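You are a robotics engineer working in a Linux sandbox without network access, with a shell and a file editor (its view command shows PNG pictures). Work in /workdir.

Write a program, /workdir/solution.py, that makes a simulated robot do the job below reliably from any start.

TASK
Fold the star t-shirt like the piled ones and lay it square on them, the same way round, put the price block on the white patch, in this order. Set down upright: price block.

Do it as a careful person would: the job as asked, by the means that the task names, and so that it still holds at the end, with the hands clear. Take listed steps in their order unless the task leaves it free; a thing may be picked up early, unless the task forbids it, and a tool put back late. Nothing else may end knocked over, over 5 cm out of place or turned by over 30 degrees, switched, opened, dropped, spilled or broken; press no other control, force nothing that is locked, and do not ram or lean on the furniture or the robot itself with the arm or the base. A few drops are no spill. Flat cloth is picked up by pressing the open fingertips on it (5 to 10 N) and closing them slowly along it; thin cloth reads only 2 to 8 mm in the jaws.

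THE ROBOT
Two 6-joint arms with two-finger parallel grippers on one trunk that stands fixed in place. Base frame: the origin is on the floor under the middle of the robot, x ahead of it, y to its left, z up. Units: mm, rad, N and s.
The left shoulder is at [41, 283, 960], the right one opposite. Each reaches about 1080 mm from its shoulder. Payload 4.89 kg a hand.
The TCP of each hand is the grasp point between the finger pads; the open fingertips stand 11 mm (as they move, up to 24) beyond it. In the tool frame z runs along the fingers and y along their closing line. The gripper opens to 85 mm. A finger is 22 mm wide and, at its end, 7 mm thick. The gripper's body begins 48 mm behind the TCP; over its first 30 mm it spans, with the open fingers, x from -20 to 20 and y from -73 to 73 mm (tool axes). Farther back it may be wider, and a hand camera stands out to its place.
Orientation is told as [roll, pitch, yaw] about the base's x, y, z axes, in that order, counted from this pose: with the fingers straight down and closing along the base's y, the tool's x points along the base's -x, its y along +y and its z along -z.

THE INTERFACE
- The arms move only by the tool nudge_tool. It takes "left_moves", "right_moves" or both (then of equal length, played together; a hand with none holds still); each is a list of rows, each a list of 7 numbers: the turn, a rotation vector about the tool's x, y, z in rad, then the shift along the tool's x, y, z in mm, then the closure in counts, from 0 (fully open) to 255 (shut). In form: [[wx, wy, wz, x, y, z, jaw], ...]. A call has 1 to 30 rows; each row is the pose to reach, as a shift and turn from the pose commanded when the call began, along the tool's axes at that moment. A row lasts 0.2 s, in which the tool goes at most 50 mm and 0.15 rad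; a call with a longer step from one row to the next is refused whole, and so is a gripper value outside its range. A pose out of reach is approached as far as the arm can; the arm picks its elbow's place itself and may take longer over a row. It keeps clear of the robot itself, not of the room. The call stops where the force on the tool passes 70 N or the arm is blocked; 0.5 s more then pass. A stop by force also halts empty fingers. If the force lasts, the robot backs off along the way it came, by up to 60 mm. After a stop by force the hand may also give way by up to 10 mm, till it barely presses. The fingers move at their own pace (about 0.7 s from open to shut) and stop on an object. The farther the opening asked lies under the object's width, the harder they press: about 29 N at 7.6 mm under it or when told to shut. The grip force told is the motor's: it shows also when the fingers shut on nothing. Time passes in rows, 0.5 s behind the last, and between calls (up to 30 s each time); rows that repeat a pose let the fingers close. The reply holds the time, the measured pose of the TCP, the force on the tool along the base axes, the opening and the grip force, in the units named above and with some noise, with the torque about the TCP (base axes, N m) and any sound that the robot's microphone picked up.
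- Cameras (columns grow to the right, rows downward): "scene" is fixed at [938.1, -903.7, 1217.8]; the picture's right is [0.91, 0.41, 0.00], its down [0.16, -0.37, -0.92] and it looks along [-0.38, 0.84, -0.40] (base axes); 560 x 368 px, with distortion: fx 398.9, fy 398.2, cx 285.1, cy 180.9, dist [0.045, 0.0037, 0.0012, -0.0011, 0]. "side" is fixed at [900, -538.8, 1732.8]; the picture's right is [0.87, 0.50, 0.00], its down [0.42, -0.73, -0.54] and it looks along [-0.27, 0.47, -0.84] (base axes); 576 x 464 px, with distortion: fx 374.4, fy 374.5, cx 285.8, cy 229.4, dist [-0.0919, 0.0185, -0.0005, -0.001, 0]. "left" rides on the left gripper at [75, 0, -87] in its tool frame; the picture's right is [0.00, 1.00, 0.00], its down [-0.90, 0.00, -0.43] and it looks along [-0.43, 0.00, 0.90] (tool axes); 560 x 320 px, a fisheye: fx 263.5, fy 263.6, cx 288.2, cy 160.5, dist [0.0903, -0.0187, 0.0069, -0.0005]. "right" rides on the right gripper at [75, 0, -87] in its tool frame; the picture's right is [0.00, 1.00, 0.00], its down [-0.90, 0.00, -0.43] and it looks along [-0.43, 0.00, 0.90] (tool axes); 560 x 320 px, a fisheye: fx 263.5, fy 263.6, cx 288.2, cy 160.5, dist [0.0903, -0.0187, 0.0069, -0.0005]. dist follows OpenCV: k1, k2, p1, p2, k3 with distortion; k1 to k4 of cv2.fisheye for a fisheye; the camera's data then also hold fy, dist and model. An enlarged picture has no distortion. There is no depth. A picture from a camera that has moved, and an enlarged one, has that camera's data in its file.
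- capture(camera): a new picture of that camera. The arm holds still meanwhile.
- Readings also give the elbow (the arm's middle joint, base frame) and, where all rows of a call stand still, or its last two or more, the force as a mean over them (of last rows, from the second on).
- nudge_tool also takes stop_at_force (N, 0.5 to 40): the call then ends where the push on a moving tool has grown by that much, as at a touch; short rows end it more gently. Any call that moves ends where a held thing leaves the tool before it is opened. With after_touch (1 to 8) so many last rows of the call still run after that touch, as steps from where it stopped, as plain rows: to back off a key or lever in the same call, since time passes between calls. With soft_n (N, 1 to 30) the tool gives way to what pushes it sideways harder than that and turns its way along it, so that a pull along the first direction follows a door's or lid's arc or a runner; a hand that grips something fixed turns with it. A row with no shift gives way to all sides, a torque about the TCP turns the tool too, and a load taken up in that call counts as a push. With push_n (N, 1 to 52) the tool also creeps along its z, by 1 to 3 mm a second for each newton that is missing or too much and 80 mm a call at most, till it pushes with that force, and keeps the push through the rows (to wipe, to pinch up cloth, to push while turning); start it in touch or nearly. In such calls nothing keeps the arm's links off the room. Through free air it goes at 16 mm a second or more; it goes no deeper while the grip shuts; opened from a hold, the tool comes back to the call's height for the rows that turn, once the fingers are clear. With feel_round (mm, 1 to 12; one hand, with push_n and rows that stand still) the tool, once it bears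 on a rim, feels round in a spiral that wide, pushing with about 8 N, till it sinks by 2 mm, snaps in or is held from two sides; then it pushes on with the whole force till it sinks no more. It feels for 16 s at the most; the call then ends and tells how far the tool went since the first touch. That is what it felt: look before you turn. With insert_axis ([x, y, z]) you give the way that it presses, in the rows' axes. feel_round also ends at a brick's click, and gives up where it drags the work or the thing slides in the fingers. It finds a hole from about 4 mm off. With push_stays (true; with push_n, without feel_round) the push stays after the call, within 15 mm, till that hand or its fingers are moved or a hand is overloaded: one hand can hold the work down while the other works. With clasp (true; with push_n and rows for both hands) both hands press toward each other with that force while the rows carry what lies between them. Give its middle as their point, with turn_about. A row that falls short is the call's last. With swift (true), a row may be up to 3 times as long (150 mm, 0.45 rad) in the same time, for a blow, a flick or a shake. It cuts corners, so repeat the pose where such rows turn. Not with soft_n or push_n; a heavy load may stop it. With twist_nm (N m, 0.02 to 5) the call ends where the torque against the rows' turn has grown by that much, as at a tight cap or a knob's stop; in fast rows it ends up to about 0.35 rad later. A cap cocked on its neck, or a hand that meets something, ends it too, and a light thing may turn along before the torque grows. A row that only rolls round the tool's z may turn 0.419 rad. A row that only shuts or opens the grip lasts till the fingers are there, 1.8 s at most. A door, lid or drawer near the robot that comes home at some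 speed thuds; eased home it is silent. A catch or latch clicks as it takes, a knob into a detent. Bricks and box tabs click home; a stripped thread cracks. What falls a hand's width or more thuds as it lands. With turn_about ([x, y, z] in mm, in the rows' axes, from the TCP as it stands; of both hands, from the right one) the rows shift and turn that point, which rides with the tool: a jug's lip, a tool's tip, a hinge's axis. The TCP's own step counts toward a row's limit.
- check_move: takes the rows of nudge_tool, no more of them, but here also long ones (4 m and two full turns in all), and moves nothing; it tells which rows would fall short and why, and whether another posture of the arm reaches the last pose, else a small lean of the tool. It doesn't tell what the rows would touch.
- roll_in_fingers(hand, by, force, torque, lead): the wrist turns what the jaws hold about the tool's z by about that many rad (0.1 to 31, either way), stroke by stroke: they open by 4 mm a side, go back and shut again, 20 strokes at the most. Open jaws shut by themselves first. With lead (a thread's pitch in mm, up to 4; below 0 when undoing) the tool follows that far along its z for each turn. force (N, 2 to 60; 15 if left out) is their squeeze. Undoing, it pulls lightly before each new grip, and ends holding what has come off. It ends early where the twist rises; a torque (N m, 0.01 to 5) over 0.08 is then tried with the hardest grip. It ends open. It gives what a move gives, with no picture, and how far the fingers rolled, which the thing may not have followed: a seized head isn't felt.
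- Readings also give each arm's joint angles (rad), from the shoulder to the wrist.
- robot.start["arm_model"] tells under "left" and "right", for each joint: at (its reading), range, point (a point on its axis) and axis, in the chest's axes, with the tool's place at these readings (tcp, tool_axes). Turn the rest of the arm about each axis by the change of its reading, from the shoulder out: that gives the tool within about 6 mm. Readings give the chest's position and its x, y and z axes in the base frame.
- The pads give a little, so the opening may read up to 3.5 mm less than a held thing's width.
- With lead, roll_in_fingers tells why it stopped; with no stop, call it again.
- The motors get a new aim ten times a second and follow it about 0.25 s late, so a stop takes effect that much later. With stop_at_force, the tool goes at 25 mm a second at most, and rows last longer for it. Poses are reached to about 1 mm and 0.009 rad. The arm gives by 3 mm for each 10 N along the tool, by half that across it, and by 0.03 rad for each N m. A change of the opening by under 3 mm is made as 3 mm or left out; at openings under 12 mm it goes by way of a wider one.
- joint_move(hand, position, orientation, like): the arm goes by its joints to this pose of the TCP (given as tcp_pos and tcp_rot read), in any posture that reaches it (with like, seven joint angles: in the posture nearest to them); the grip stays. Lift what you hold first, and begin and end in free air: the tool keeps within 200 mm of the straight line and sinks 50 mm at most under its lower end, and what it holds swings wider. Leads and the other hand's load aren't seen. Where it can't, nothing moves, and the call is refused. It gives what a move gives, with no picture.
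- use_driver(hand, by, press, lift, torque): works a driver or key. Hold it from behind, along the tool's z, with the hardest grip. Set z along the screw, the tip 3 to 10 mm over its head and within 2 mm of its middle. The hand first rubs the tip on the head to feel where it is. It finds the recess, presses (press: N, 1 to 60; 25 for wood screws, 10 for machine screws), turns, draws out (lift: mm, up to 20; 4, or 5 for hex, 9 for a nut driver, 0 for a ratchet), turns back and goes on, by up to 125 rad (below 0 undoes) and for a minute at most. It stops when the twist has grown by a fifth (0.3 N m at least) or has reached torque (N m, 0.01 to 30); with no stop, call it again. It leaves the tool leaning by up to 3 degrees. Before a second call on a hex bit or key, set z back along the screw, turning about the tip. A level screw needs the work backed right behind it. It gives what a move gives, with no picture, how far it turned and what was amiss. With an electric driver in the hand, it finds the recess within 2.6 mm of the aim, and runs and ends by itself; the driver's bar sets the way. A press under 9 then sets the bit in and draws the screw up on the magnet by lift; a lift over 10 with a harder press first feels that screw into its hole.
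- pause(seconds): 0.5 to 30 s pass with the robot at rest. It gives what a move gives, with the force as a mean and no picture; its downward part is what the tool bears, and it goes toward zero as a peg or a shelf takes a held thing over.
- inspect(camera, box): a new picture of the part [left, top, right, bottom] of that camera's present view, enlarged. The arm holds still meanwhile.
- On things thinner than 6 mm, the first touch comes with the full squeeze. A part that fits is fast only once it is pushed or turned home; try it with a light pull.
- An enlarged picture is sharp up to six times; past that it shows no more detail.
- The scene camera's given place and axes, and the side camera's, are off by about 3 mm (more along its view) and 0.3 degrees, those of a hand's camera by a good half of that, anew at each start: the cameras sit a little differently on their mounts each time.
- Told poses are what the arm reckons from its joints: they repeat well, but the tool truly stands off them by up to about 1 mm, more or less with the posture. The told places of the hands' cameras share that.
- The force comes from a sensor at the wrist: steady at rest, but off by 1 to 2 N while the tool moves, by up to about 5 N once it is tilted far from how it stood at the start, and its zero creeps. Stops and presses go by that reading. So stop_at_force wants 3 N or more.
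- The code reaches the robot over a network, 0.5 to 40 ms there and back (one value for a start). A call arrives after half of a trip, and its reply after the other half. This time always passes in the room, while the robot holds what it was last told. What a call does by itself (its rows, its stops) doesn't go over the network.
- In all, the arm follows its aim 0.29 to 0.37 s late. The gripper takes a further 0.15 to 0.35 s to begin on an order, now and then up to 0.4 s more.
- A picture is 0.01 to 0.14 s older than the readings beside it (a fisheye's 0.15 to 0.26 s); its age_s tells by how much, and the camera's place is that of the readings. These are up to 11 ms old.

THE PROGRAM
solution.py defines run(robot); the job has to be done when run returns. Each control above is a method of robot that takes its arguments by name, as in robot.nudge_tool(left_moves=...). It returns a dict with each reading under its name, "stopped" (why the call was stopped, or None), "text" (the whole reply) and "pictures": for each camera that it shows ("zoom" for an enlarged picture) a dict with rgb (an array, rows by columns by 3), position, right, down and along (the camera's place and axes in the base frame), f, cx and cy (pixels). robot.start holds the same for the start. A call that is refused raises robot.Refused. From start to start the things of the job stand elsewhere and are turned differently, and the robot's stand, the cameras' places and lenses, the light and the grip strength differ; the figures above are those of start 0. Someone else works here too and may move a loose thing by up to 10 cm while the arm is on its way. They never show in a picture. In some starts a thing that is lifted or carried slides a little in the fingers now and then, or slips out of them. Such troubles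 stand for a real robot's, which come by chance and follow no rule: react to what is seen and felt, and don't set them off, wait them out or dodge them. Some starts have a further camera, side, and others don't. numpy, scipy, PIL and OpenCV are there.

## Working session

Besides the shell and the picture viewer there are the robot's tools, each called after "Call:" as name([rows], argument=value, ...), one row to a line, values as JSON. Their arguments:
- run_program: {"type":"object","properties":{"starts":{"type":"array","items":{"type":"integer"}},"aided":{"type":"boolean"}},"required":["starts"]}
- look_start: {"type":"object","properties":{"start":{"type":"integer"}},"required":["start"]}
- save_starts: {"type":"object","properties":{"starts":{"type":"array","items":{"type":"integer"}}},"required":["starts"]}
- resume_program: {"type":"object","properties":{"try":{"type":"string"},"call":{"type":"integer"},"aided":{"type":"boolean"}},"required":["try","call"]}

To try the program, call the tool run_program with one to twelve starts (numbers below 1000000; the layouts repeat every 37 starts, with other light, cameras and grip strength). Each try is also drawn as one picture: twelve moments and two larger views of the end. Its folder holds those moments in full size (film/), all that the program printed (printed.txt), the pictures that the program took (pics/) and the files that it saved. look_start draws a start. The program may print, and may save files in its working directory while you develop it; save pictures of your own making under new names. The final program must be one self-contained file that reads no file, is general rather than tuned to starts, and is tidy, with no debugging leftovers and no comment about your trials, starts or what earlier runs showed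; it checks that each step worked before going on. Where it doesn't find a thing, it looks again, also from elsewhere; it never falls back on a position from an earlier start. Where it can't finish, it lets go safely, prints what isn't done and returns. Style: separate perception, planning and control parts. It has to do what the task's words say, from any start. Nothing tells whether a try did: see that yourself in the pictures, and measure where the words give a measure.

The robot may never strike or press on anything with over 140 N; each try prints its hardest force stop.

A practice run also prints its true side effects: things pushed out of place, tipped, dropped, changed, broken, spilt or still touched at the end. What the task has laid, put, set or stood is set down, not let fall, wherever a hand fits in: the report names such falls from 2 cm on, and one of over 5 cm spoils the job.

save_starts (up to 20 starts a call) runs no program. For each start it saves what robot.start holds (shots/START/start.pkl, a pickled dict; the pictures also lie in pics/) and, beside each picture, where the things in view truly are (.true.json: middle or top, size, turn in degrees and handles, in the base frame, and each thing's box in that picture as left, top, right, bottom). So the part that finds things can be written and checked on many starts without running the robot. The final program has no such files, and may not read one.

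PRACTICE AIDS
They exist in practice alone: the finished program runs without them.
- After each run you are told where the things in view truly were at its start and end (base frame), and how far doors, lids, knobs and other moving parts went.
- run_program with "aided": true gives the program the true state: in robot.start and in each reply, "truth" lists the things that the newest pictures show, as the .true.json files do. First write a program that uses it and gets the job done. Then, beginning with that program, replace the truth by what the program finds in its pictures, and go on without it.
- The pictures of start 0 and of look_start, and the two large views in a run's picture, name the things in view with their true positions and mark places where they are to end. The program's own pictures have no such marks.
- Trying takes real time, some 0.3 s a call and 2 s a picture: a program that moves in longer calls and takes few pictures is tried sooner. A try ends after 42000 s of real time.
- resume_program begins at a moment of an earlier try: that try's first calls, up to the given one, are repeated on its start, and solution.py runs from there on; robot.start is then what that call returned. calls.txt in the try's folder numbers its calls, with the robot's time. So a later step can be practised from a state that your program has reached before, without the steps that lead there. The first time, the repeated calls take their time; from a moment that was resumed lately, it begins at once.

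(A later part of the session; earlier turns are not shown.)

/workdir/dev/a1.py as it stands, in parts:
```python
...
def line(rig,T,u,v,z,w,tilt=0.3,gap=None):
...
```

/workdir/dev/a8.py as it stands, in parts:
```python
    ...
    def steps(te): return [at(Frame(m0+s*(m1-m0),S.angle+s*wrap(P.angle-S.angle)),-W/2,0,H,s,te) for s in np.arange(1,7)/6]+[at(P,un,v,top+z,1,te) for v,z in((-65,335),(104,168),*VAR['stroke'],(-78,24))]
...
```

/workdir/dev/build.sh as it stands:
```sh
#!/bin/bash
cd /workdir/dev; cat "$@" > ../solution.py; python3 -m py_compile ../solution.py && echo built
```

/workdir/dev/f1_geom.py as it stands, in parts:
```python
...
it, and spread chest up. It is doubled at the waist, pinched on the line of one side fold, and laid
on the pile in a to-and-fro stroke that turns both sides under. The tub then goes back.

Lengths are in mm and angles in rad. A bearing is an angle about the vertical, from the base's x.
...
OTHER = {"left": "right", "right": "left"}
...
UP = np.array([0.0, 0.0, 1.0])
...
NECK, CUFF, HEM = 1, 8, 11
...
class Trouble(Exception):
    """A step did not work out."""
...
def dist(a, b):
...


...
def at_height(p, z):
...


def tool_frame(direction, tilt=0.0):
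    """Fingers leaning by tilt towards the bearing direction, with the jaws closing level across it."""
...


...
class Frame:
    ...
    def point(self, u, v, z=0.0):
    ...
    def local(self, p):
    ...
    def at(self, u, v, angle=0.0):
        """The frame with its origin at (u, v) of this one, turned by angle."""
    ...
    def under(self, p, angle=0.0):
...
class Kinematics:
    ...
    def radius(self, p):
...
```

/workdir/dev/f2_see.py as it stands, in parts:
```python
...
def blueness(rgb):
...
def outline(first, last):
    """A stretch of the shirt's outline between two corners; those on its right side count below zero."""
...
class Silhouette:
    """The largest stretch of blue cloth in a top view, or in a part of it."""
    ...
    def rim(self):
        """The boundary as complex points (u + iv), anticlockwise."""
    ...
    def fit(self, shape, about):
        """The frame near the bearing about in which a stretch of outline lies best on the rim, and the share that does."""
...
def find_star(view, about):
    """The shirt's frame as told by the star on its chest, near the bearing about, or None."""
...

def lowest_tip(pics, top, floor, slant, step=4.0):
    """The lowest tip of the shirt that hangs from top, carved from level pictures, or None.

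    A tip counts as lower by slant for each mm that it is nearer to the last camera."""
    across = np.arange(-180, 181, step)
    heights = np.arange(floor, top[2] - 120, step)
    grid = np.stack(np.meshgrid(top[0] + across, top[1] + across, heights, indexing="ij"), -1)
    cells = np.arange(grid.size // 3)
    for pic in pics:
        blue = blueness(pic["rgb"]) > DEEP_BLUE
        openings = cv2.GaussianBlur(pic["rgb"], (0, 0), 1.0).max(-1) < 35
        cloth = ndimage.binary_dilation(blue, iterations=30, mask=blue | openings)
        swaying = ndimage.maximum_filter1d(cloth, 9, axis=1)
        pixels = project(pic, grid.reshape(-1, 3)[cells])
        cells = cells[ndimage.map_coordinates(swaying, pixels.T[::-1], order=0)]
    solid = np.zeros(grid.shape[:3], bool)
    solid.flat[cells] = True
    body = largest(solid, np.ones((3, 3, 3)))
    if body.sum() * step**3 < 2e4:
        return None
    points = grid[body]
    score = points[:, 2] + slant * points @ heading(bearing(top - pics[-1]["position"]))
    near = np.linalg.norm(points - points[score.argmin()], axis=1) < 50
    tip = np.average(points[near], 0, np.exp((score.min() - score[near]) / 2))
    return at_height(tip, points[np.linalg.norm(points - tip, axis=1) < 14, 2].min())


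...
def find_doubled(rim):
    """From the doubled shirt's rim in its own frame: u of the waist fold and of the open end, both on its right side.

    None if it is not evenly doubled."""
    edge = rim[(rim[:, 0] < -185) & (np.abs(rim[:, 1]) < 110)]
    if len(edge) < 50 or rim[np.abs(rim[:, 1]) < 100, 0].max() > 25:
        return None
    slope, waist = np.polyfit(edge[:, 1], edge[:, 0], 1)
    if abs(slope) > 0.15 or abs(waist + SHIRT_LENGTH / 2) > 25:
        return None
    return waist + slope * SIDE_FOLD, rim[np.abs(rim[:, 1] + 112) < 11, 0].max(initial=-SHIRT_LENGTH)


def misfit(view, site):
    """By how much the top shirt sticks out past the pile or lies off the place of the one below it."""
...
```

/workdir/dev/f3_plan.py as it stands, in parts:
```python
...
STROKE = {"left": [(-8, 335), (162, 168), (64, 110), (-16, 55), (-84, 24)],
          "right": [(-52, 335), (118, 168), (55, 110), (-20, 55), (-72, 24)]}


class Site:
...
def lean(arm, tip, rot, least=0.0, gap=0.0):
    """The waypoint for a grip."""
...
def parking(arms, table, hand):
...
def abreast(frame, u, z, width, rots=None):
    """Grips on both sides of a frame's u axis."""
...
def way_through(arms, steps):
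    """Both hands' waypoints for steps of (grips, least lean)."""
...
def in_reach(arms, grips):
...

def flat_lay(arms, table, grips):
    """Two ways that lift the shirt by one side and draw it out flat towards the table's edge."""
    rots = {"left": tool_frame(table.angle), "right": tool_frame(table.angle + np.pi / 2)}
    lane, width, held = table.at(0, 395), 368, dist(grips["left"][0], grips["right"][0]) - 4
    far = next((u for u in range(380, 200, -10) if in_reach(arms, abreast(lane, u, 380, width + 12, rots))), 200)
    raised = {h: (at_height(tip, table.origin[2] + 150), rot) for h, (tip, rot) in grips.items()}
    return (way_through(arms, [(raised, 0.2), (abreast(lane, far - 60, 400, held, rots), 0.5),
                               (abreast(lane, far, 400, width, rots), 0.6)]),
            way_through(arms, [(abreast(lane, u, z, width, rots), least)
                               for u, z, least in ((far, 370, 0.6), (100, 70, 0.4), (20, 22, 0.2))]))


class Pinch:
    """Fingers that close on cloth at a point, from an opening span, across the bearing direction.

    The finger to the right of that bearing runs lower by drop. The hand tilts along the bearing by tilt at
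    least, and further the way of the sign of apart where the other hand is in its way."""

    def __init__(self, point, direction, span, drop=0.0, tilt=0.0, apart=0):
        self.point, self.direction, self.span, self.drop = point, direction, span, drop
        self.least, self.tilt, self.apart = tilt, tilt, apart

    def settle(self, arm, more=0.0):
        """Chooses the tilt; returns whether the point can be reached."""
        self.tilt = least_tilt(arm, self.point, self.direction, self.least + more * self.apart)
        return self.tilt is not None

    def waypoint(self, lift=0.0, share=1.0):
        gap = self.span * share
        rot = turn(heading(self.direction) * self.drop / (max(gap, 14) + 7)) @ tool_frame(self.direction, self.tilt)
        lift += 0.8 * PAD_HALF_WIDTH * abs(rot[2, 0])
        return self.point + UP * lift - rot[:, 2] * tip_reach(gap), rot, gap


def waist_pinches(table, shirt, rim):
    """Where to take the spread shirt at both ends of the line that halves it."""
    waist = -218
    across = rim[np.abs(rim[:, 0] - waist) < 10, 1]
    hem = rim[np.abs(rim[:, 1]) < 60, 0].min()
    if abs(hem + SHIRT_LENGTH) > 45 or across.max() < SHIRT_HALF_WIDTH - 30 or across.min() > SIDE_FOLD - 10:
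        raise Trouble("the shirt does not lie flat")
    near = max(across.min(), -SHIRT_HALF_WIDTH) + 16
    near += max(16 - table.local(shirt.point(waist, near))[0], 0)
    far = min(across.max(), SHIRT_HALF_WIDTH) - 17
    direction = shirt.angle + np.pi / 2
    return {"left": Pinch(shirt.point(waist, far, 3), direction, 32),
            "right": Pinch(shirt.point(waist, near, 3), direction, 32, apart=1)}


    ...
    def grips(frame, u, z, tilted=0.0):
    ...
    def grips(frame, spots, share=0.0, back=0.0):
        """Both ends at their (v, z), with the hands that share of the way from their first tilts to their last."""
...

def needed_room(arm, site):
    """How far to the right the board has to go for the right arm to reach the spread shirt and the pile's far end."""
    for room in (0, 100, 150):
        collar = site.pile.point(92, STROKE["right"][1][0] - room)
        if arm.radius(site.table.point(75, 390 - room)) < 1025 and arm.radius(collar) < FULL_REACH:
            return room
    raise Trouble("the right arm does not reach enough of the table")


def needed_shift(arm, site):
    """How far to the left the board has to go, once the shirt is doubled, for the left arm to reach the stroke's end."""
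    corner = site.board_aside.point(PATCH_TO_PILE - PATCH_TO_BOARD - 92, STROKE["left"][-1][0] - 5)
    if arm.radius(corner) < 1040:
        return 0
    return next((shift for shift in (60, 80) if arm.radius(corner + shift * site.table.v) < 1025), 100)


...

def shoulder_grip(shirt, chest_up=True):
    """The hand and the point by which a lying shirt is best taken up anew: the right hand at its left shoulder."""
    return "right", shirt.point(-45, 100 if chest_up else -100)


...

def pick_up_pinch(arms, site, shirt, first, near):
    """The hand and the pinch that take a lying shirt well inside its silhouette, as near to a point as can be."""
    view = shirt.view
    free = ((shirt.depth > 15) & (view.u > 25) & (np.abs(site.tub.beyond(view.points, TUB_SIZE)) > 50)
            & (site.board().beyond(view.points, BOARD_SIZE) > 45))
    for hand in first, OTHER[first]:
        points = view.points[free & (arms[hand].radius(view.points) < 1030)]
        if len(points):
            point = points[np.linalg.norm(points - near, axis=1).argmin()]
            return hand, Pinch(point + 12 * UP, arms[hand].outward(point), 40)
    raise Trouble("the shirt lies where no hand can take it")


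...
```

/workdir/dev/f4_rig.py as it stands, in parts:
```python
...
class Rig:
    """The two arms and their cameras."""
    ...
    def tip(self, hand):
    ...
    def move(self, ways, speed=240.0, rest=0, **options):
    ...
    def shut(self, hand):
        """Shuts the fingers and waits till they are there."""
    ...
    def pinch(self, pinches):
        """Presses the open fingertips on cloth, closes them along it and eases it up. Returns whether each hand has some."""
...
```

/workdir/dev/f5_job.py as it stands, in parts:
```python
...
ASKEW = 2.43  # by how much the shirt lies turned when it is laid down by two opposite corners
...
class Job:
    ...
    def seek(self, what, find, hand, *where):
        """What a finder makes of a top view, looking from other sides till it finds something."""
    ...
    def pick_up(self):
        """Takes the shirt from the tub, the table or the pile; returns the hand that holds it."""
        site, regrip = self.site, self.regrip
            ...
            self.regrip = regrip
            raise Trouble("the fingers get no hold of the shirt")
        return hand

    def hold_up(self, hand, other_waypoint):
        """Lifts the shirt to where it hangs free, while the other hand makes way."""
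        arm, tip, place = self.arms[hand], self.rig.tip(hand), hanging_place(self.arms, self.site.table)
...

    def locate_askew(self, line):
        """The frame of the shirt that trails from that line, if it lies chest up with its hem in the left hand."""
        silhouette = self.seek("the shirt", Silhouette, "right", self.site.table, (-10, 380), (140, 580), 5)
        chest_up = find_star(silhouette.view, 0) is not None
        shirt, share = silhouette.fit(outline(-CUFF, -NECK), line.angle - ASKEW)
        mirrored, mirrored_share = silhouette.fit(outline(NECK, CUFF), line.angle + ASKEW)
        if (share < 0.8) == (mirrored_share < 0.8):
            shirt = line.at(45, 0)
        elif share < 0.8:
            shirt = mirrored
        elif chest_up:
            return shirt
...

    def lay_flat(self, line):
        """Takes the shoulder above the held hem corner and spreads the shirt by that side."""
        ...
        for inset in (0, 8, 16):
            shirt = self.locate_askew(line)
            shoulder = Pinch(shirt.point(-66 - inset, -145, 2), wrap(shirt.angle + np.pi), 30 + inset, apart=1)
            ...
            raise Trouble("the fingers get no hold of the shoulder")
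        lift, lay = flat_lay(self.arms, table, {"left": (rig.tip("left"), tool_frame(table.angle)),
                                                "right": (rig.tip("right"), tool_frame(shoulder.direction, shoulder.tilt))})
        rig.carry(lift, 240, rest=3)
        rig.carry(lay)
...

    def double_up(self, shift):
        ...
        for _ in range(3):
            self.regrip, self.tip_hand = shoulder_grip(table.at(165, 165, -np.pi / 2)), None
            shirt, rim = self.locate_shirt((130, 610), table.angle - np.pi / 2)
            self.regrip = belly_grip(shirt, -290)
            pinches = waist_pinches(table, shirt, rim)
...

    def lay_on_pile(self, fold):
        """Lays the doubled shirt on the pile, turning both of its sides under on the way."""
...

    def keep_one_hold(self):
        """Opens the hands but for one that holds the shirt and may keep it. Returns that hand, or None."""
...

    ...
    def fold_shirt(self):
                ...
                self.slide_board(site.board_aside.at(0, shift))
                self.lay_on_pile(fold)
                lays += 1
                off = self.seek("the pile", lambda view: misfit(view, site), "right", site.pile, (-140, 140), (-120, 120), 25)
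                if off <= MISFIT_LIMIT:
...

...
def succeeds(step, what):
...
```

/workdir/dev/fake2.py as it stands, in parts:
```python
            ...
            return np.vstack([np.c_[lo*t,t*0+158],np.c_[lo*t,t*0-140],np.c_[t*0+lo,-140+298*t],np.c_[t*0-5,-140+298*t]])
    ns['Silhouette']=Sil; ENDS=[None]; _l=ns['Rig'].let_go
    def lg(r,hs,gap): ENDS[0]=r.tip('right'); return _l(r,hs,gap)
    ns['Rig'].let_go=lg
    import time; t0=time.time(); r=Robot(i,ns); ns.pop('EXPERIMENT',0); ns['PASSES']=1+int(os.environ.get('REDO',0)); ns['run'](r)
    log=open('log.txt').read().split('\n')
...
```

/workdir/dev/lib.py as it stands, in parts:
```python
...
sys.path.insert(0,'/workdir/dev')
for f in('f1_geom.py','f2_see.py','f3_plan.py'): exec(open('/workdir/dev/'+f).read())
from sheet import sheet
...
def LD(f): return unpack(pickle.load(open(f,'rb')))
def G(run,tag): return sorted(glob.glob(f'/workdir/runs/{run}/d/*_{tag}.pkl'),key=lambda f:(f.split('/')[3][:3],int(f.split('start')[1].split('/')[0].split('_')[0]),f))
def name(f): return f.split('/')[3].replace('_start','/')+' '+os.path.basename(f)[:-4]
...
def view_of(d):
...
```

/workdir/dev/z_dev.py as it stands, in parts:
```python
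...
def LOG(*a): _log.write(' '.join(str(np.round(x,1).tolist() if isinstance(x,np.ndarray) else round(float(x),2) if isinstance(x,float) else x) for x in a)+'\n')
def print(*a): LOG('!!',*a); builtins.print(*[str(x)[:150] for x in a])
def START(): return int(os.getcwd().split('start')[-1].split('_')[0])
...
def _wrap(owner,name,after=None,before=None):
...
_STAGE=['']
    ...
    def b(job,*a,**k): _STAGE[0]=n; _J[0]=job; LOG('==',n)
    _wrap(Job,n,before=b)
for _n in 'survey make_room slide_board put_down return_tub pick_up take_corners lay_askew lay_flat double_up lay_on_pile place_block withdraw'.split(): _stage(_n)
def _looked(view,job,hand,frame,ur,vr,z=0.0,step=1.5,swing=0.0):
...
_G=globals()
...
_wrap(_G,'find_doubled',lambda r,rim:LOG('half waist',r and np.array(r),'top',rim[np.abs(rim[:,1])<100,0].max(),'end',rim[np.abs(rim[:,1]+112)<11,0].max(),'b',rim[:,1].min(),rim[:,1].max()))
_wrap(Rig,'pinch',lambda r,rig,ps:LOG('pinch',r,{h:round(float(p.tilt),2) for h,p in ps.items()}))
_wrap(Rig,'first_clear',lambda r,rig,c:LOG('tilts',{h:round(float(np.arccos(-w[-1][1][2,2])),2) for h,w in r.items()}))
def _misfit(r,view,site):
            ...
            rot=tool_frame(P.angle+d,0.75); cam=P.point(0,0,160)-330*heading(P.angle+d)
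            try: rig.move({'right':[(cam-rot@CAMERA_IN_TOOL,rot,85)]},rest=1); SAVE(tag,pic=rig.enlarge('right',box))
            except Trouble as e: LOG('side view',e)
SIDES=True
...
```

View /workdir/tmp/s.jpg

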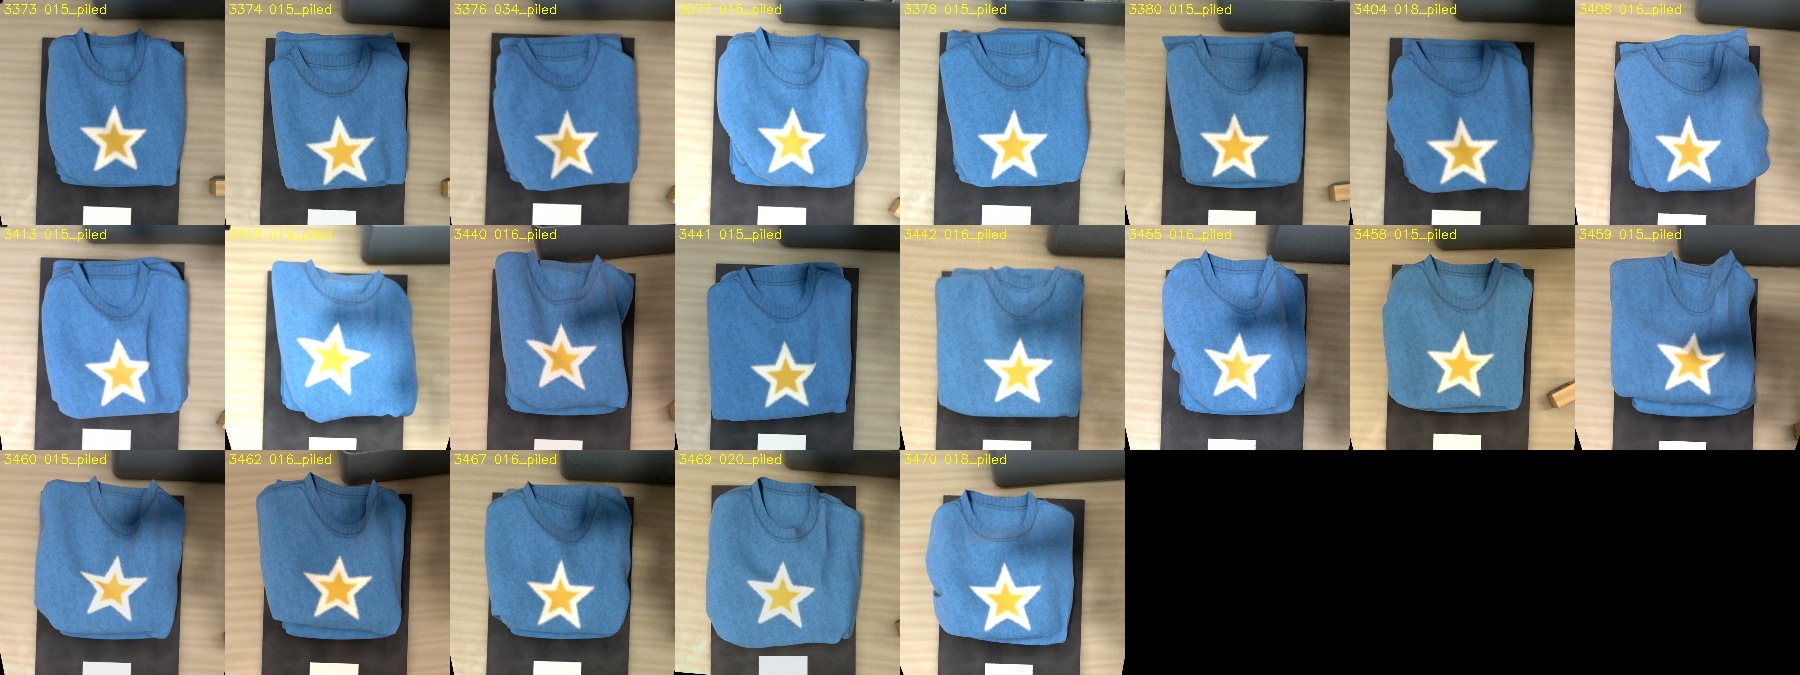

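```bash
cd /workdir/dev; mkdir -p old5; cp f?_*.py z_dev.py x1.py old5/; python3 - <<'E'
def sub(f,a,b):
    s=open(f).read(); assert s.count(a)==1,(f,a,s.count(a)); open(f,'w').write(s.replace(a,b))
sub('f1_geom.py','''on the pile in a to-and-fro stroke that turns both sides under. The tub then goes back.
''','''on the pile in a to-and-fro stroke that turns both sides under, and its folds are pressed flat.
Where an arm's reach needs it, the board with the pile is pushed along the table meanwhile.
The board and the tub go back to their places before the block is set on the patch.
''')
sub('f2_see.py','''def lowest_tip(''','''def shows_print(silhouette):
    """Whether any of the star shows on the cloth."""
    view = silhouette.view
    return np.sum((blueness(view.rgb) < 0.1) & (silhouette.depth > 10)) * view.step**2 > 20


def lowest_tip(''')
sub('f2_see.py','rim[np.abs(rim[:, 1]) < 100, 0].max() > 25','rim[np.abs(rim[:, 1]) < 100, 0].max() > 12')
s=open('f3_plan.py').read(); a=s.index('def flat_lay'); b=s.index('class Pinch')
s=s[:a]+'''def flat_lay(arms, table, grips, chest_up):
    """Two ways that lift the shirt by its near side and draw it out flat.

    It is drawn towards the table's edge if it lay chest up, and else away from it, which turns it over."""
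    rots = {"left": tool_frame(table.angle), "right": tool_frame(table.angle + np.pi / 2)}
    lane, width, held = table.at(0, 395), 368, dist(grips["left"][0], grips["right"][0]) - 4
    far = next((u for u in range(380, 200, -10) if in_reach(arms, abreast(lane, u, 380, width + 12, rots))), 200)
    raised = {h: (at_height(tip, table.origin[2] + 150), rot) for h, (tip, rot) in grips.items()}
    if chest_up:
        over, start, draw = far - 60, far, ((far, 370, 0.6), (100, 70, 0.4), (20, 22, 0.2))
    else:
        end = min(far, 320)
        over, start, draw = 100, -40, ((-40, 290, 0.4), (end - 80, 70, 0.2), (end, 22, 0.1))
    return (way_through(arms, [(raised, 0.2), (abreast(lane, over, 400, held, rots), 0.5),
                               (abreast(lane, start, 400, width, rots), 0.6)]),
            way_through(arms, [(abreast(lane, u, z, width, rots), least) for u, z, least in draw]))


'''+s[b:]
a=s.index('def shoulder_grip'); b=s.index('def pick_up_pinch')
s=s[:a]+'''def sleeve_grip(shirt):
    """The hand and the point by which a lying shirt is taken up anew: the right hand at the tip of a sleeve."""
    return "right", shirt.point(-116, 220)


def belly_grip(shirt, u=-290):
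    """The same for a shirt that lies square to the table: the left hand low on its near half."""
    return "left", shirt.point(u, -70)


'''+s[b:]
open('f3_plan.py','w').write(s)
sub('f3_plan.py','waist = -218','waist = -221')
sub('f3_plan.py','''    if arm.radius(corner) < 1040:
        return 0
    return next((shift for shift in (60, 80) if arm.radius(corner + shift * site.table.v) < 1025), 100)
''','''    if arm.radius(corner) < 1020:
        return 0
    return next((shift for shift in (60, 80) if arm.radius(corner + shift * site.table.v) < 1000), 100)
''')
sub('f3_plan.py','''def needed_room(''','''def smoothing(arm, pile):
    """The way along which the half-open fingertips press down the folds of the shirt on the pile."""
    way = []
    for u, v in FOLD_SPOTS:
        spot = Pinch(pile.point(u, v, 13), pile.angle, 30)
        if spot.settle(arm):
            way += [spot.waypoint(lift) for lift in (50, 50, 10, 0, 0, 50, 50)]
    return way


def needed_room(''')
sub('f3_plan.py','''(-72, 24)]}
''','''(-72, 24)]}
FOLD_SPOTS = [(50, -60), (-20, -60), (-88, -60), (-92, 0), (-88, 60), (-40, 60), (10, 60), (60, 60)]
''')
sub('f5_job.py','''            raise Trouble("the fingers get no hold of the shirt")
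        return hand
''','''            raise Trouble("the fingers get no hold of the shirt")
        if regrip and regrip[0] == hand == "right" and dist(pinch.point, regrip[1]) < 40:
            self.tip_hand = hand
        return hand
''')
s=open('f5_job.py').read(); a=s.index('    def locate_askew'); b=s.index('    def lay_flat')
s=s[:a]+'''    def locate_askew(self, line):
        """The frame of the shirt that trails from that line with its hem in the left hand, and whether it lies chest up."""
        silhouette = self.seek("the shirt", Silhouette, "right", self.site.table, (-10, 380), (140, 580), 5)
        shirt, share = silhouette.fit(outline(-CUFF, -NECK), line.angle - ASKEW)
        mirrored, mirrored_share = silhouette.fit(outline(NECK, CUFF), line.angle + ASKEW)
        if share > max(0.8, mirrored_share + 0.15):
            return shirt, shows_print(silhouette)
        self.regrip = sleeve_grip(mirrored) if mirrored_share > max(0.85, share + 0.15) else ("left", line.point(-60, 50))
        raise Trouble("it does not hang by the right corners")

'''+s[b:]
open('f5_job.py','w').write(s)
sub('f5_job.py','shirt = self.locate_askew(line)','shirt, chest_up = self.locate_askew(line)')
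sub('f5_job.py','''        lift, lay = flat_lay(self.arms, table, {"left": (rig.tip("left"), tool_frame(table.angle)),
                                                "right": (rig.tip("right"), tool_frame(shoulder.direction, shoulder.tilt))})
''','''        grips = {"left": (rig.tip("left"), tool_frame(table.angle)),
                 "right": (rig.tip("right"), tool_frame(shoulder.direction, shoulder.tilt))}
        lift, lay = flat_lay(self.arms, table, grips, chest_up)
''')
sub('f5_job.py','shoulder_grip(table.at(165, 165, -np.pi / 2)), None','belly_grip(table.at(165, 165, -np.pi / 2)), None')
sub('f5_job.py','belly_grip(shirt, -290)','belly_grip(shirt)')
sub('f5_job.py','''    def keep_one_hold(self):''','''    def smooth(self):
        """Presses the folds of the shirt on the pile flat."""
        self.rig.move({"left": [parking(self.arms, self.site.table, "left")]})
        way = smoothing(self.arms["right"], self.site.pile)
        if way:
            self.rig.move({"right": way})

    def keep_one_hold(self):''')
sub('f5_job.py','''                self.lay_on_pile(fold)
''','''                self.lay_on_pile(fold)
                self.smooth()
''')
sub('z_dev.py','lay_on_pile place_block','lay_on_pile smooth place_block')
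sub('z_dev.py',"_wrap(Rig,'pinch'","_wrap(_G,'shows_print',lambda r,s:LOG('flat chest' if r else 'flat BACK'))\n_wrap(Rig,'pinch'")
E
cat > x1.py <<'E'

def EXPERIMENT():
    global PASSES, LAYS, SIDES
    PASSES, LAYS = 6, 2
    L=START()%37
    mode={0:'H1',11:'H1',17:'H1',7:'H2',23:'H2',10:('lay_flat','right',2),16:('lay_flat','left',2),33:('double_up','right',2),35:('lay_on_pile','left',2)}.get(L,'P')
    once=[True]; n=[0]
    def first():
        r=once[0]; once[0]=False; return r
    def cap_before(rig,control,**k):
        if rig.state['t']>390 and _STAGE[0] in('pick_up','lay_on_pile'): raise RuntimeError('cap')
    _wrap(Rig,'_call',before=cap_before)
    if mode=='P':
        g=_G['misfit']; _G['misfit']=lambda v,s:g(v,s)+(40 if _STAGE[0]=='smooth' and first() else 0)
    if mode in('H1','H2'):
        def drop(job,hand):
            if (mode=='H1' or hand=='left') and first(): job.rig.move({OTHER[hand]:[(None,None,60)]},rest=5)
        _wrap(Job,'take_lowest',before=drop)
    if isinstance(mode,tuple):
        c=Rig.carry
        def carry(rig,ways,*a,**k):
            c(rig,ways,*a,**k)
            if _STAGE[0]==mode[0] and len(ways)==2 and rig.tip('left')[2]>900 and first():
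                rig.move({mode[1]:[(None,None,30)]},rest=3); rig.shut(mode[1]); rig.move({mode[1]:[(None,None,30)]}); raise Trouble('FORCED slip')
        Rig.carry=carry
    sm=Job.smooth
    def smooth(job):
        rig,P=job.rig,job.site.pile
        def look(): _STAGE[0]='x'; job.seek("the pile", lambda view: misfit(view, job.site), "right", P, (-140, 140), (-120, 120), 25)
        def across():
            way=[]
            for u,v,a in(45,-76,1),(-60,-76,1),(-95,0,0),(-60,76,1),(45,76,1),(-45,35,1):
                p,rot,g=lean(job.arms['right'],P.point(u,v,10),tool_frame(P.angle+a*np.pi/2),gap=48.)
                way+=[(p+z*UP,rot,g) for z in(50,50,10,0,0,0,0,50,50)]
            rig.move({'right':way})
        look(); steps=[lambda:sm(job),across][::1 if START()%2 else -1]
        steps[0](); look(); steps[1](); _STAGE[0]='smooth'
    Job.smooth=smooth
E
./build.sh f1_geom.py f2_see.py f3_plan.py f4_rig.py f5_job.py z_dev.py x1.py; cd ..; cat > tmp/t_print.py <<'E'
import sys; sys.path.insert(0,'/workdir/dev')
from lib import *
for f in G('02[356]_*','lay_flat')+G('023_*','lay_askew'):
    d=LD(f); v=view_of(d); s=Silhouette(v); b=blueness(v.rgb); t=[x for x in d['truth'] if 'star' in x['name']][0]; oc=d['T'].local(np.array(t['own_corners']))
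    if find_star(v,0) is None: print(name(f),'left holds',oc[:,1].argmax(),np.sum((b<0.1)&(s.depth>10))*v.step**2,round(b[s.depth>10].min(),2))
E
python3 tmp/t_print.py; sed -i "s/    ns\['Silhouette'\]=Sil;/    ns['shows_print']=lambda s:not os.environ.get('BACK'); ns['Silhouette']=Sil;/" dev/fake2.py; (BACK=1 python3 dev/fake2.py 0 1 3 4 7 9 11 12 14 15 > tmp/o1.txt & BACK=1 python3 dev/fake2.py 18 20 23 26 28 29 30 34 36 > tmp/o2.txt; wait); cat tmp/o1.txt tmp/o2.txt | sed "s/'left': //g; s/'right': //g" | cut -c1-260
```

```text
built
025/3482 022_lay_flat left holds 2 859.5 -0.43
025/3496 021_lay_flat left holds 1 137.25 0.01
025/3496 028_lay_flat left holds 0 0.0 0.21
025/3502 025_lay_flat left holds 2 1388.25 -0.19
025/3502 029_lay_flat left holds 2 0.0 0.23
025/3506 024_lay_flat left holds 1 0.0 0.27
025/3507 025_lay_flat left holds 1 0.0 0.22
025/3513 023_lay_flat left holds 1 0.0 0.24
025/3513 027_lay_flat left holds 1 0.0 0.23
026/3515 017_lay_flat left holds 1 1080.0 -0.33
026/3515 022_lay_flat left holds 0 0.0 0.28
026/3517 033_lay_flat left holds 1 0.0 0.21
026/3521 026_lay_flat left holds 1 0.0 0.21
026/3521 031_lay_flat left holds 1 0.0 0.21
026/3525 026_lay_flat left holds 2 0.0 0.24
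026/3525 031_lay_flat left holds 0 0.0 0.27
026/3526 012_lay_flat left holds 0 0.0 0.24
026/3526 017_lay_flat left holds 1 0.0 0.22
026/3526 022_lay_flat left holds 1 510.75 -0.24
026/3526 027_lay_flat left holds 0 0.0 0.24
026/3531 012_lay_flat left holds 2 0.0 0.26
026/3531 017_lay_flat left holds 1 832.5 -0.36
026/3531 022_lay_flat left holds 0 0.0 0.31
026/3538 017_lay_flat left holds 1 1233.0 -0.52
026/3538 022_lay_flat left holds 0 0.0 0.25
026/3538 027_lay_flat left holds 1 0.0 0.23
023/3458 027_lay_askew left holds 1 0.0 0.16
023/3462 025_lay_askew left holds 1 0.0 0.2
023/3467 030_lay_askew left holds 2 0.0 0.25
023/3470 029_lay_askew left holds 0 0.0 0.12
023/3474 010_lay_askew left holds 2 0.0 0.22
023/3474 014_lay_askew left holds 3 0.0 0.25
023/3474 018_lay_askew left holds 3 0.0 0.21
0 t 202.8 cpu 4 bad 0 [] ["{0.2}", "{0.0, 0.0}", 'fold [186.0, 440.0] 0.0', "{0.3, 0.2}", "{0.5, 0.3}"] [] 
1 t 221.3 cpu 7 bad 0 [] ["{0.2}", "{0.4, 0.2}", 'fold [186.0, 520.0] 0.0', 'push 100 0.2 r', "{0.37, 0.4}", "{0.7, 0.38}", 'push -100 0.19 r'] [] 
3 t 222.8 cpu 4 bad 1 [(141.4, 'near', 15)] ["{0.14}", "{0.0, 0.0}", 'fold [186.0, 440.0] 0.0', 'push 60 0.2 r', "{0.3, 0.1}", "{0.6, 0.3}", 'push -60 0.2 r'] [] 
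4 t 223.1 cpu 4 bad 1 [(151.9, 'near', 0)] ["{0.2}", "{0.05, 0.0}", 'fold [186.0, 480.0] 0.0', 'push 100 0.2 r', "{0.3, 0.3}", "{0.5, 0.3}", 'push -100 0.2 r'] [] 
7 t 203.4 cpu 4 bad 0 [] ["{0.28}", "{0.0, 0.1}", 'fold [186.0, 440.0] 0.0', "{0.3, 0.35}", "{0.3, 0.3}"] [] 
9 t 202.3 cpu 3 bad 0 [] ["{0.0}", "{0.0, 0.0}", 'fold [186.0, 440.0] 0.0', "{0.3, 0.0}", "{0.46, 0.3}"] [] 
11 t 204.3 cpu 3 bad 0 [] ["{0.14}", "{0.0, 0.0}", 'fold [186.0, 440.0] 0.0', "{0.3, 0.05}", "{0.3, 0.3}"] [] 
12 t 237.7 cpu 5 bad 1 [(129.9, 'near', 15)] ['push -150 0.2 l', "{0.21}", "{0.33}", "{0.3, 0.48}", 'fold [186.0, 290.0] 0.0', "{0.3, 0.55}", "{0.3, 0.3}", 'push 150 0.2 r'] [] 
14 t 222.9 cpu 6 bad 0 [] ["{0.2}", "{0.42, 0.24}", 'fold [186.0, 520.0] 0.0', 'push 100 0.2 r', "{0.37, 0.5}", "{0.89, 0.42}", 'push -100 0.2 r'] [] 
15 t 224.5 cpu 5 bad 1 [(152.1, 'near', -1)] ["{0.2}", "{0.1, 0.0}", 'fold [186.0, 440.0] 0.0', 'push 60 0.2 r', "{0.3, 0.3}", "{0.55, 0.3}", 'push -60 0.2 r'] [] 
18 t 200.5 cpu 9 bad 1 [(94.9, 'near', 2)] ["{0.48}", "{0.62, 0.65}", 'fold [186.0, 439.0] -0.15', "{0.35, 0.6}", "{0.5, 0.47}"] [] 
20 t 221.6 cpu 5 bad 1 [(150.9, 'near', 6)] ["{0.2}", "{0.1, 0.0}", 'fold [186.0, 480.0] 0.0', 'push 100 0.2 r', "{0.3, 0.3}", "{0.6, 0.31}", 'push -100 0.2 r'] [] 
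23 t 204.9 cpu 3 bad 0 [] ["{0.14}", "{0.0, 0.0}", 'fold [186.0, 440.0] 0.0', "{0.3, 0.05}", "{0.3, 0.3}"] [] 
26 t 224.1 cpu 4 bad 1 [(151.9, 'near', 12)] ["{0.2}", "{0.1, 0.05}", 'fold [186.0, 480.0] 0.0', 'push 80 0.2 r', "{0.3, 0.35}", "{0.55, 0.31}", 'push -80 0.18 r'] [] 
28 t 207.1 cpu 4 bad 2 [(100.1, 'near', 10), (107.3, 'near', 12)] ["{0.28}", "{0.3, 0.39}", 'fold [186.0, 440.0] 0.0', "{0.3, 0.35}", "{0.3, 0.3}"] [] 
29 t 221.9 cpu 6 bad 0 [] ["{0.28}", "{0.39, 0.24}", 'fold [186.0, 480.0] 0.0', 'push 100 0.2 r', "{0.36, 0.5}", "{0.6, 0.43}", 'push -100 0.24 r'] [] 
30 t 223.3 cpu 4 bad 0 [] ["{0.07}", "{0.0, 0.0}", 'fold [186.0, 440.0] 0.0', 'push 60 0.2 r', "{0.3, 0.0}", "{0.41, 0.3}", 'push -60 0.2 r'] [] 
34 t 220.7 cpu 6 bad 0 [] ["{0.28}", "{0.42, 0.28}", 'fold [186.0, 480.0] 0.0', 'push 100 0.2 r', "{0.36, 0.55}", "{0.55, 0.47}", 'push -100 0.27 r'] [] 
36 t 220.1 cpu 6 bad 0 [] ["{0.28}", "{0.39, 0.24}", 'fold [186.0, 480.0] 0.0', 'push 100 0.2 r', "{0.36, 0.5}", "{0.65, 0.43}", 'push -100 0.24 r'] [] 
```

```bash
cd /workdir; grep -n "near" dev/fake.py | cut -c1-220; for x in 4:15[0-6] 3:14[0-6] 12:1[23][0-9] 18:9[3-9] 28:10[0-9]; do echo "-- $x"; grep -E -B1 -A1 "t=${x##*:}\." tmp/fake/x_start${x%%:*}/log.txt | sed -E 's/F\[[^]]*\]//g' | cut -c1-110 | head -12; done
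```

```text
32:        if c<15: s.bad.append((round(s.st['t'],1),'near',round(c)))
-- 4:15[0-6]
   t=149.2 r=3 n=11 l:[762, -14, 977]  gap 4.0 r:[953, -64, 978]  gap 4.0  
   t=151.9 r=3 n=11 l:[767, -260, 833]  gap 4.0 r:[961, -252, 835]  gap 4.0  
   check short 0
   t=153.4 r=3 n=5 l:[750, -260, 864]  gap 26.000000000000004 r:[961, -262, 868]  gap 26.000000000000004  
   check short 8
--
== smooth
   t=156.7 r=3 n=14 l:[639, 368, 981]  gap 85.0  
   t=163.2 r=3 n=30 r:[774, -176, 873]  gap 29.999999999999996  
-- 3:14[0-6]
tilts {'left': 0.3, 'right': 0.1}
   t=141.4 r=3 n=12 l:[790, 155, 1146]  gap 4.0 r:[787, -37, 1147]  gap 4.0  
tilts {'left': 0.6, 'right': 0.3}
   t=145.9 r=3 n=20 l:[719, -266, 1170]  gap 4.0 r:[913, -271, 1175]  gap 4.0  
   t=148.6 r=3 n=11 l:[714, -56, 976]  gap 4.0 r:[911, -100, 979]  gap 4.0  
-- 12:1[23][0-9]
== double_up
   t=122.7 r=2 n=14 l:[747, 337, 1204]  gap 85.0 r:[600, -53, 981]  gap 85.0  
seek the star [([750, 132, 740], -90.0), '']
flat hem -435.0 [array([-221.,  141.]), array([-221., -124.])]
   t=125.0 r=2 n=9 l:[891, 353, 835]  gap 32.0 r:[619, 353, 836]  gap 32.0  
   t=126.1 r=2 n=3 l:[891, 353, 765]  gap 32.0 r:[619, 353, 766]  gap 32.0  
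   t=128.4 r=3 n=9 l:[891, 353, 767]  gap 4.0 r:[618, 353, 769]  gap 4.0  
   t=129.9 r=3 n=5 l:[891, 353, 791]  gap 4.0 r:[618, 353, 793]  gap 4.0  
pinch True {'left': 0.0, 'right': 0.35}
--
tilts {'left': 0.3, 'right': 0.48}
   t=134.0 r=3 n=18 l:[920, 135, 1018]  gap 4.0 r:[651, 122, 1019]  gap 4.0  
-- 18:9[3-9]
== double_up
   t=94.9 r=2 n=14 l:[810, 268, 1197]  gap 85.0 r:[701, -122, 981]  gap 85.0  
seek the star [([851, 63, 740], -90.0), '']
--
   check short 2
   t=97.4 r=2 n=10 l:[989, 284, 836]  gap 32.0 r:[710, 284, 833]  gap 32.0  
   t=98.5 r=2 n=3 l:[989, 284, 766]  gap 32.0 r:[710, 284, 763]  gap 32.0  
   t=100.8 r=2 n=9 l:[988, 284, 768]  gap 4.0 r:[708, 284, 765]  gap 4.0  
-- 28:10[0-9]
== double_up
   t=100.1 r=2 n=13 l:[667, 406, 1227]  gap 85.0 r:[447, 16, 981]  gap 85.0  
seek the star [([597, 201, 740], -90.0), '']
flat hem -435.0 [array([-221.,  141.]), array([-221., -124.])]
   t=102.4 r=2 n=9 l:[738, 422, 835]  gap 32.0 r:[467, 422, 836]  gap 32.0  
   t=103.5 r=2 n=3 l:[738, 422, 765]  gap 32.0 r:[467, 422, 766]  gap 32.0  
   t=105.8 r=2 n=9 l:[738, 422, 767]  gap 4.0 r:[466, 422, 769]  gap 4.0  
   t=107.3 r=2 n=5 l:[738, 422, 791]  gap 4.0 r:[466, 422, 793]  gap 4.0  
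pinch True {'left': 0.0, 'right': 0.3}
```

```bash
cd /workdir/dev; python3 - <<'E'
def sub(f,a,b):
    s=open(f).read(); assert s.count(a)==1,(f,a,s.count(a)); open(f,'w').write(s.replace(a,b))
sub('f5_job.py','''                self.smooth()
''','''                succeeds(self.smooth, "pressing the folds flat")
''')
E
./build.sh f1_geom.py f2_see.py f3_plan.py f4_rig.py f5_job.py z_dev.py x1.py; cd ..; sed "s/ns.pop('EXPERIMENT',0); //" dev/fake2.py > tmp/fake3.py; python3 tmp/fake3.py 3 22 10 35 7 | sed "s/'left': //g; s/'right': //g" | cut -c1-600
```

```text
built
3 t 456.5 cpu 8 bad 2 [(141.2, 'near', 15), (348.7, 'near', 15)] ["{0.14}", "{0.0, 0.0}", 'fold [186.0, 440.0] 0.0', 'push 60 0.2 r', "{0.3, 0.1}", "{0.6, 0.3}", 'push -60 0.2 r', "{0.14}", "{0.0, 0.0}", 'fold [186.0, 440.0] 0.0', 'push 60 0.2 r', "{0.3, 0.1}", "{0.6, 0.3}", 'push -60 0.2 r'] ['The shirt is taken up anew: it lies 45 mm off the pile.'] 
22 t 454.7 cpu 9 bad 2 [(103.5, 'near', 15), (309.7, 'near', 15)] ["{0.2}", "{0.1, 0.0}", 'fold [186.0, 480.0] 0.0', 'push 100 0.2 r', "{0.3, 0.35}", "{0.5, 0.31}", 'push -100 0.18 r', "{0.2}", "{0.1, 0.0}", 'fold [186.0, 480.0] 0.0', 'push 100 0.2 r', "{0.3, 0.35}", "{0.5, 0.31}", 'push -100 0.18 r'] ['The shirt is taken up anew: it lies 45 mm off the pile.'] 
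10 t 284.4 cpu 4 bad 0 [] ["{0.14}", "{0.14}", "{0.0, 0.0}", 'fold [186.0, 440.0] 0.0', "{0.3, 0.1}", "{0.35, 0.3}"] ['The shirt is taken up anew: FORCED slip.'] 
35 t 345.8 cpu 6 bad 0 [] ["{0.28}", "{0.0, 0.1}", 'fold [186.0, 440.0] 0.0', "{0.3, 0.35}", "{0.28}", "{0.0, 0.1}", 'fold [186.0, 440.0] 0.0', "{0.3, 0.35}", "{0.3, 0.3}"] ['The shirt is taken up anew: FORCED slip.'] 
7 t 281.2 cpu 5 bad 0 [] ["{0.28}", "{0.0, 0.1}", 'fold [186.0, 440.0] 0.0', "{0.3, 0.35}", "{0.3, 0.3}"] ['The shirt is taken up anew: the shirt slipped out of a hand.'] 
```

```bash
cd /workdir/dev; sed -i "s/if rig.state\['t'\]>390 and _STAGE\[0\] in('pick_up','lay_on_pile')/if rig.state['t']>{'pick_up':345,'lay_on_pile':400}.get(_STAGE[0],999)/" x1.py; ./build.sh f1_geom.py f2_see.py f3_plan.py f4_rig.py f5_job.py z_dev.py x1.py; grep -n "'cap'" ../solution.py
```

```text
built
1545:        if rig.state['t']>{'pick_up':345,'lay_on_pile':400}.get(_STAGE[0],999): raise RuntimeError('cap')
```

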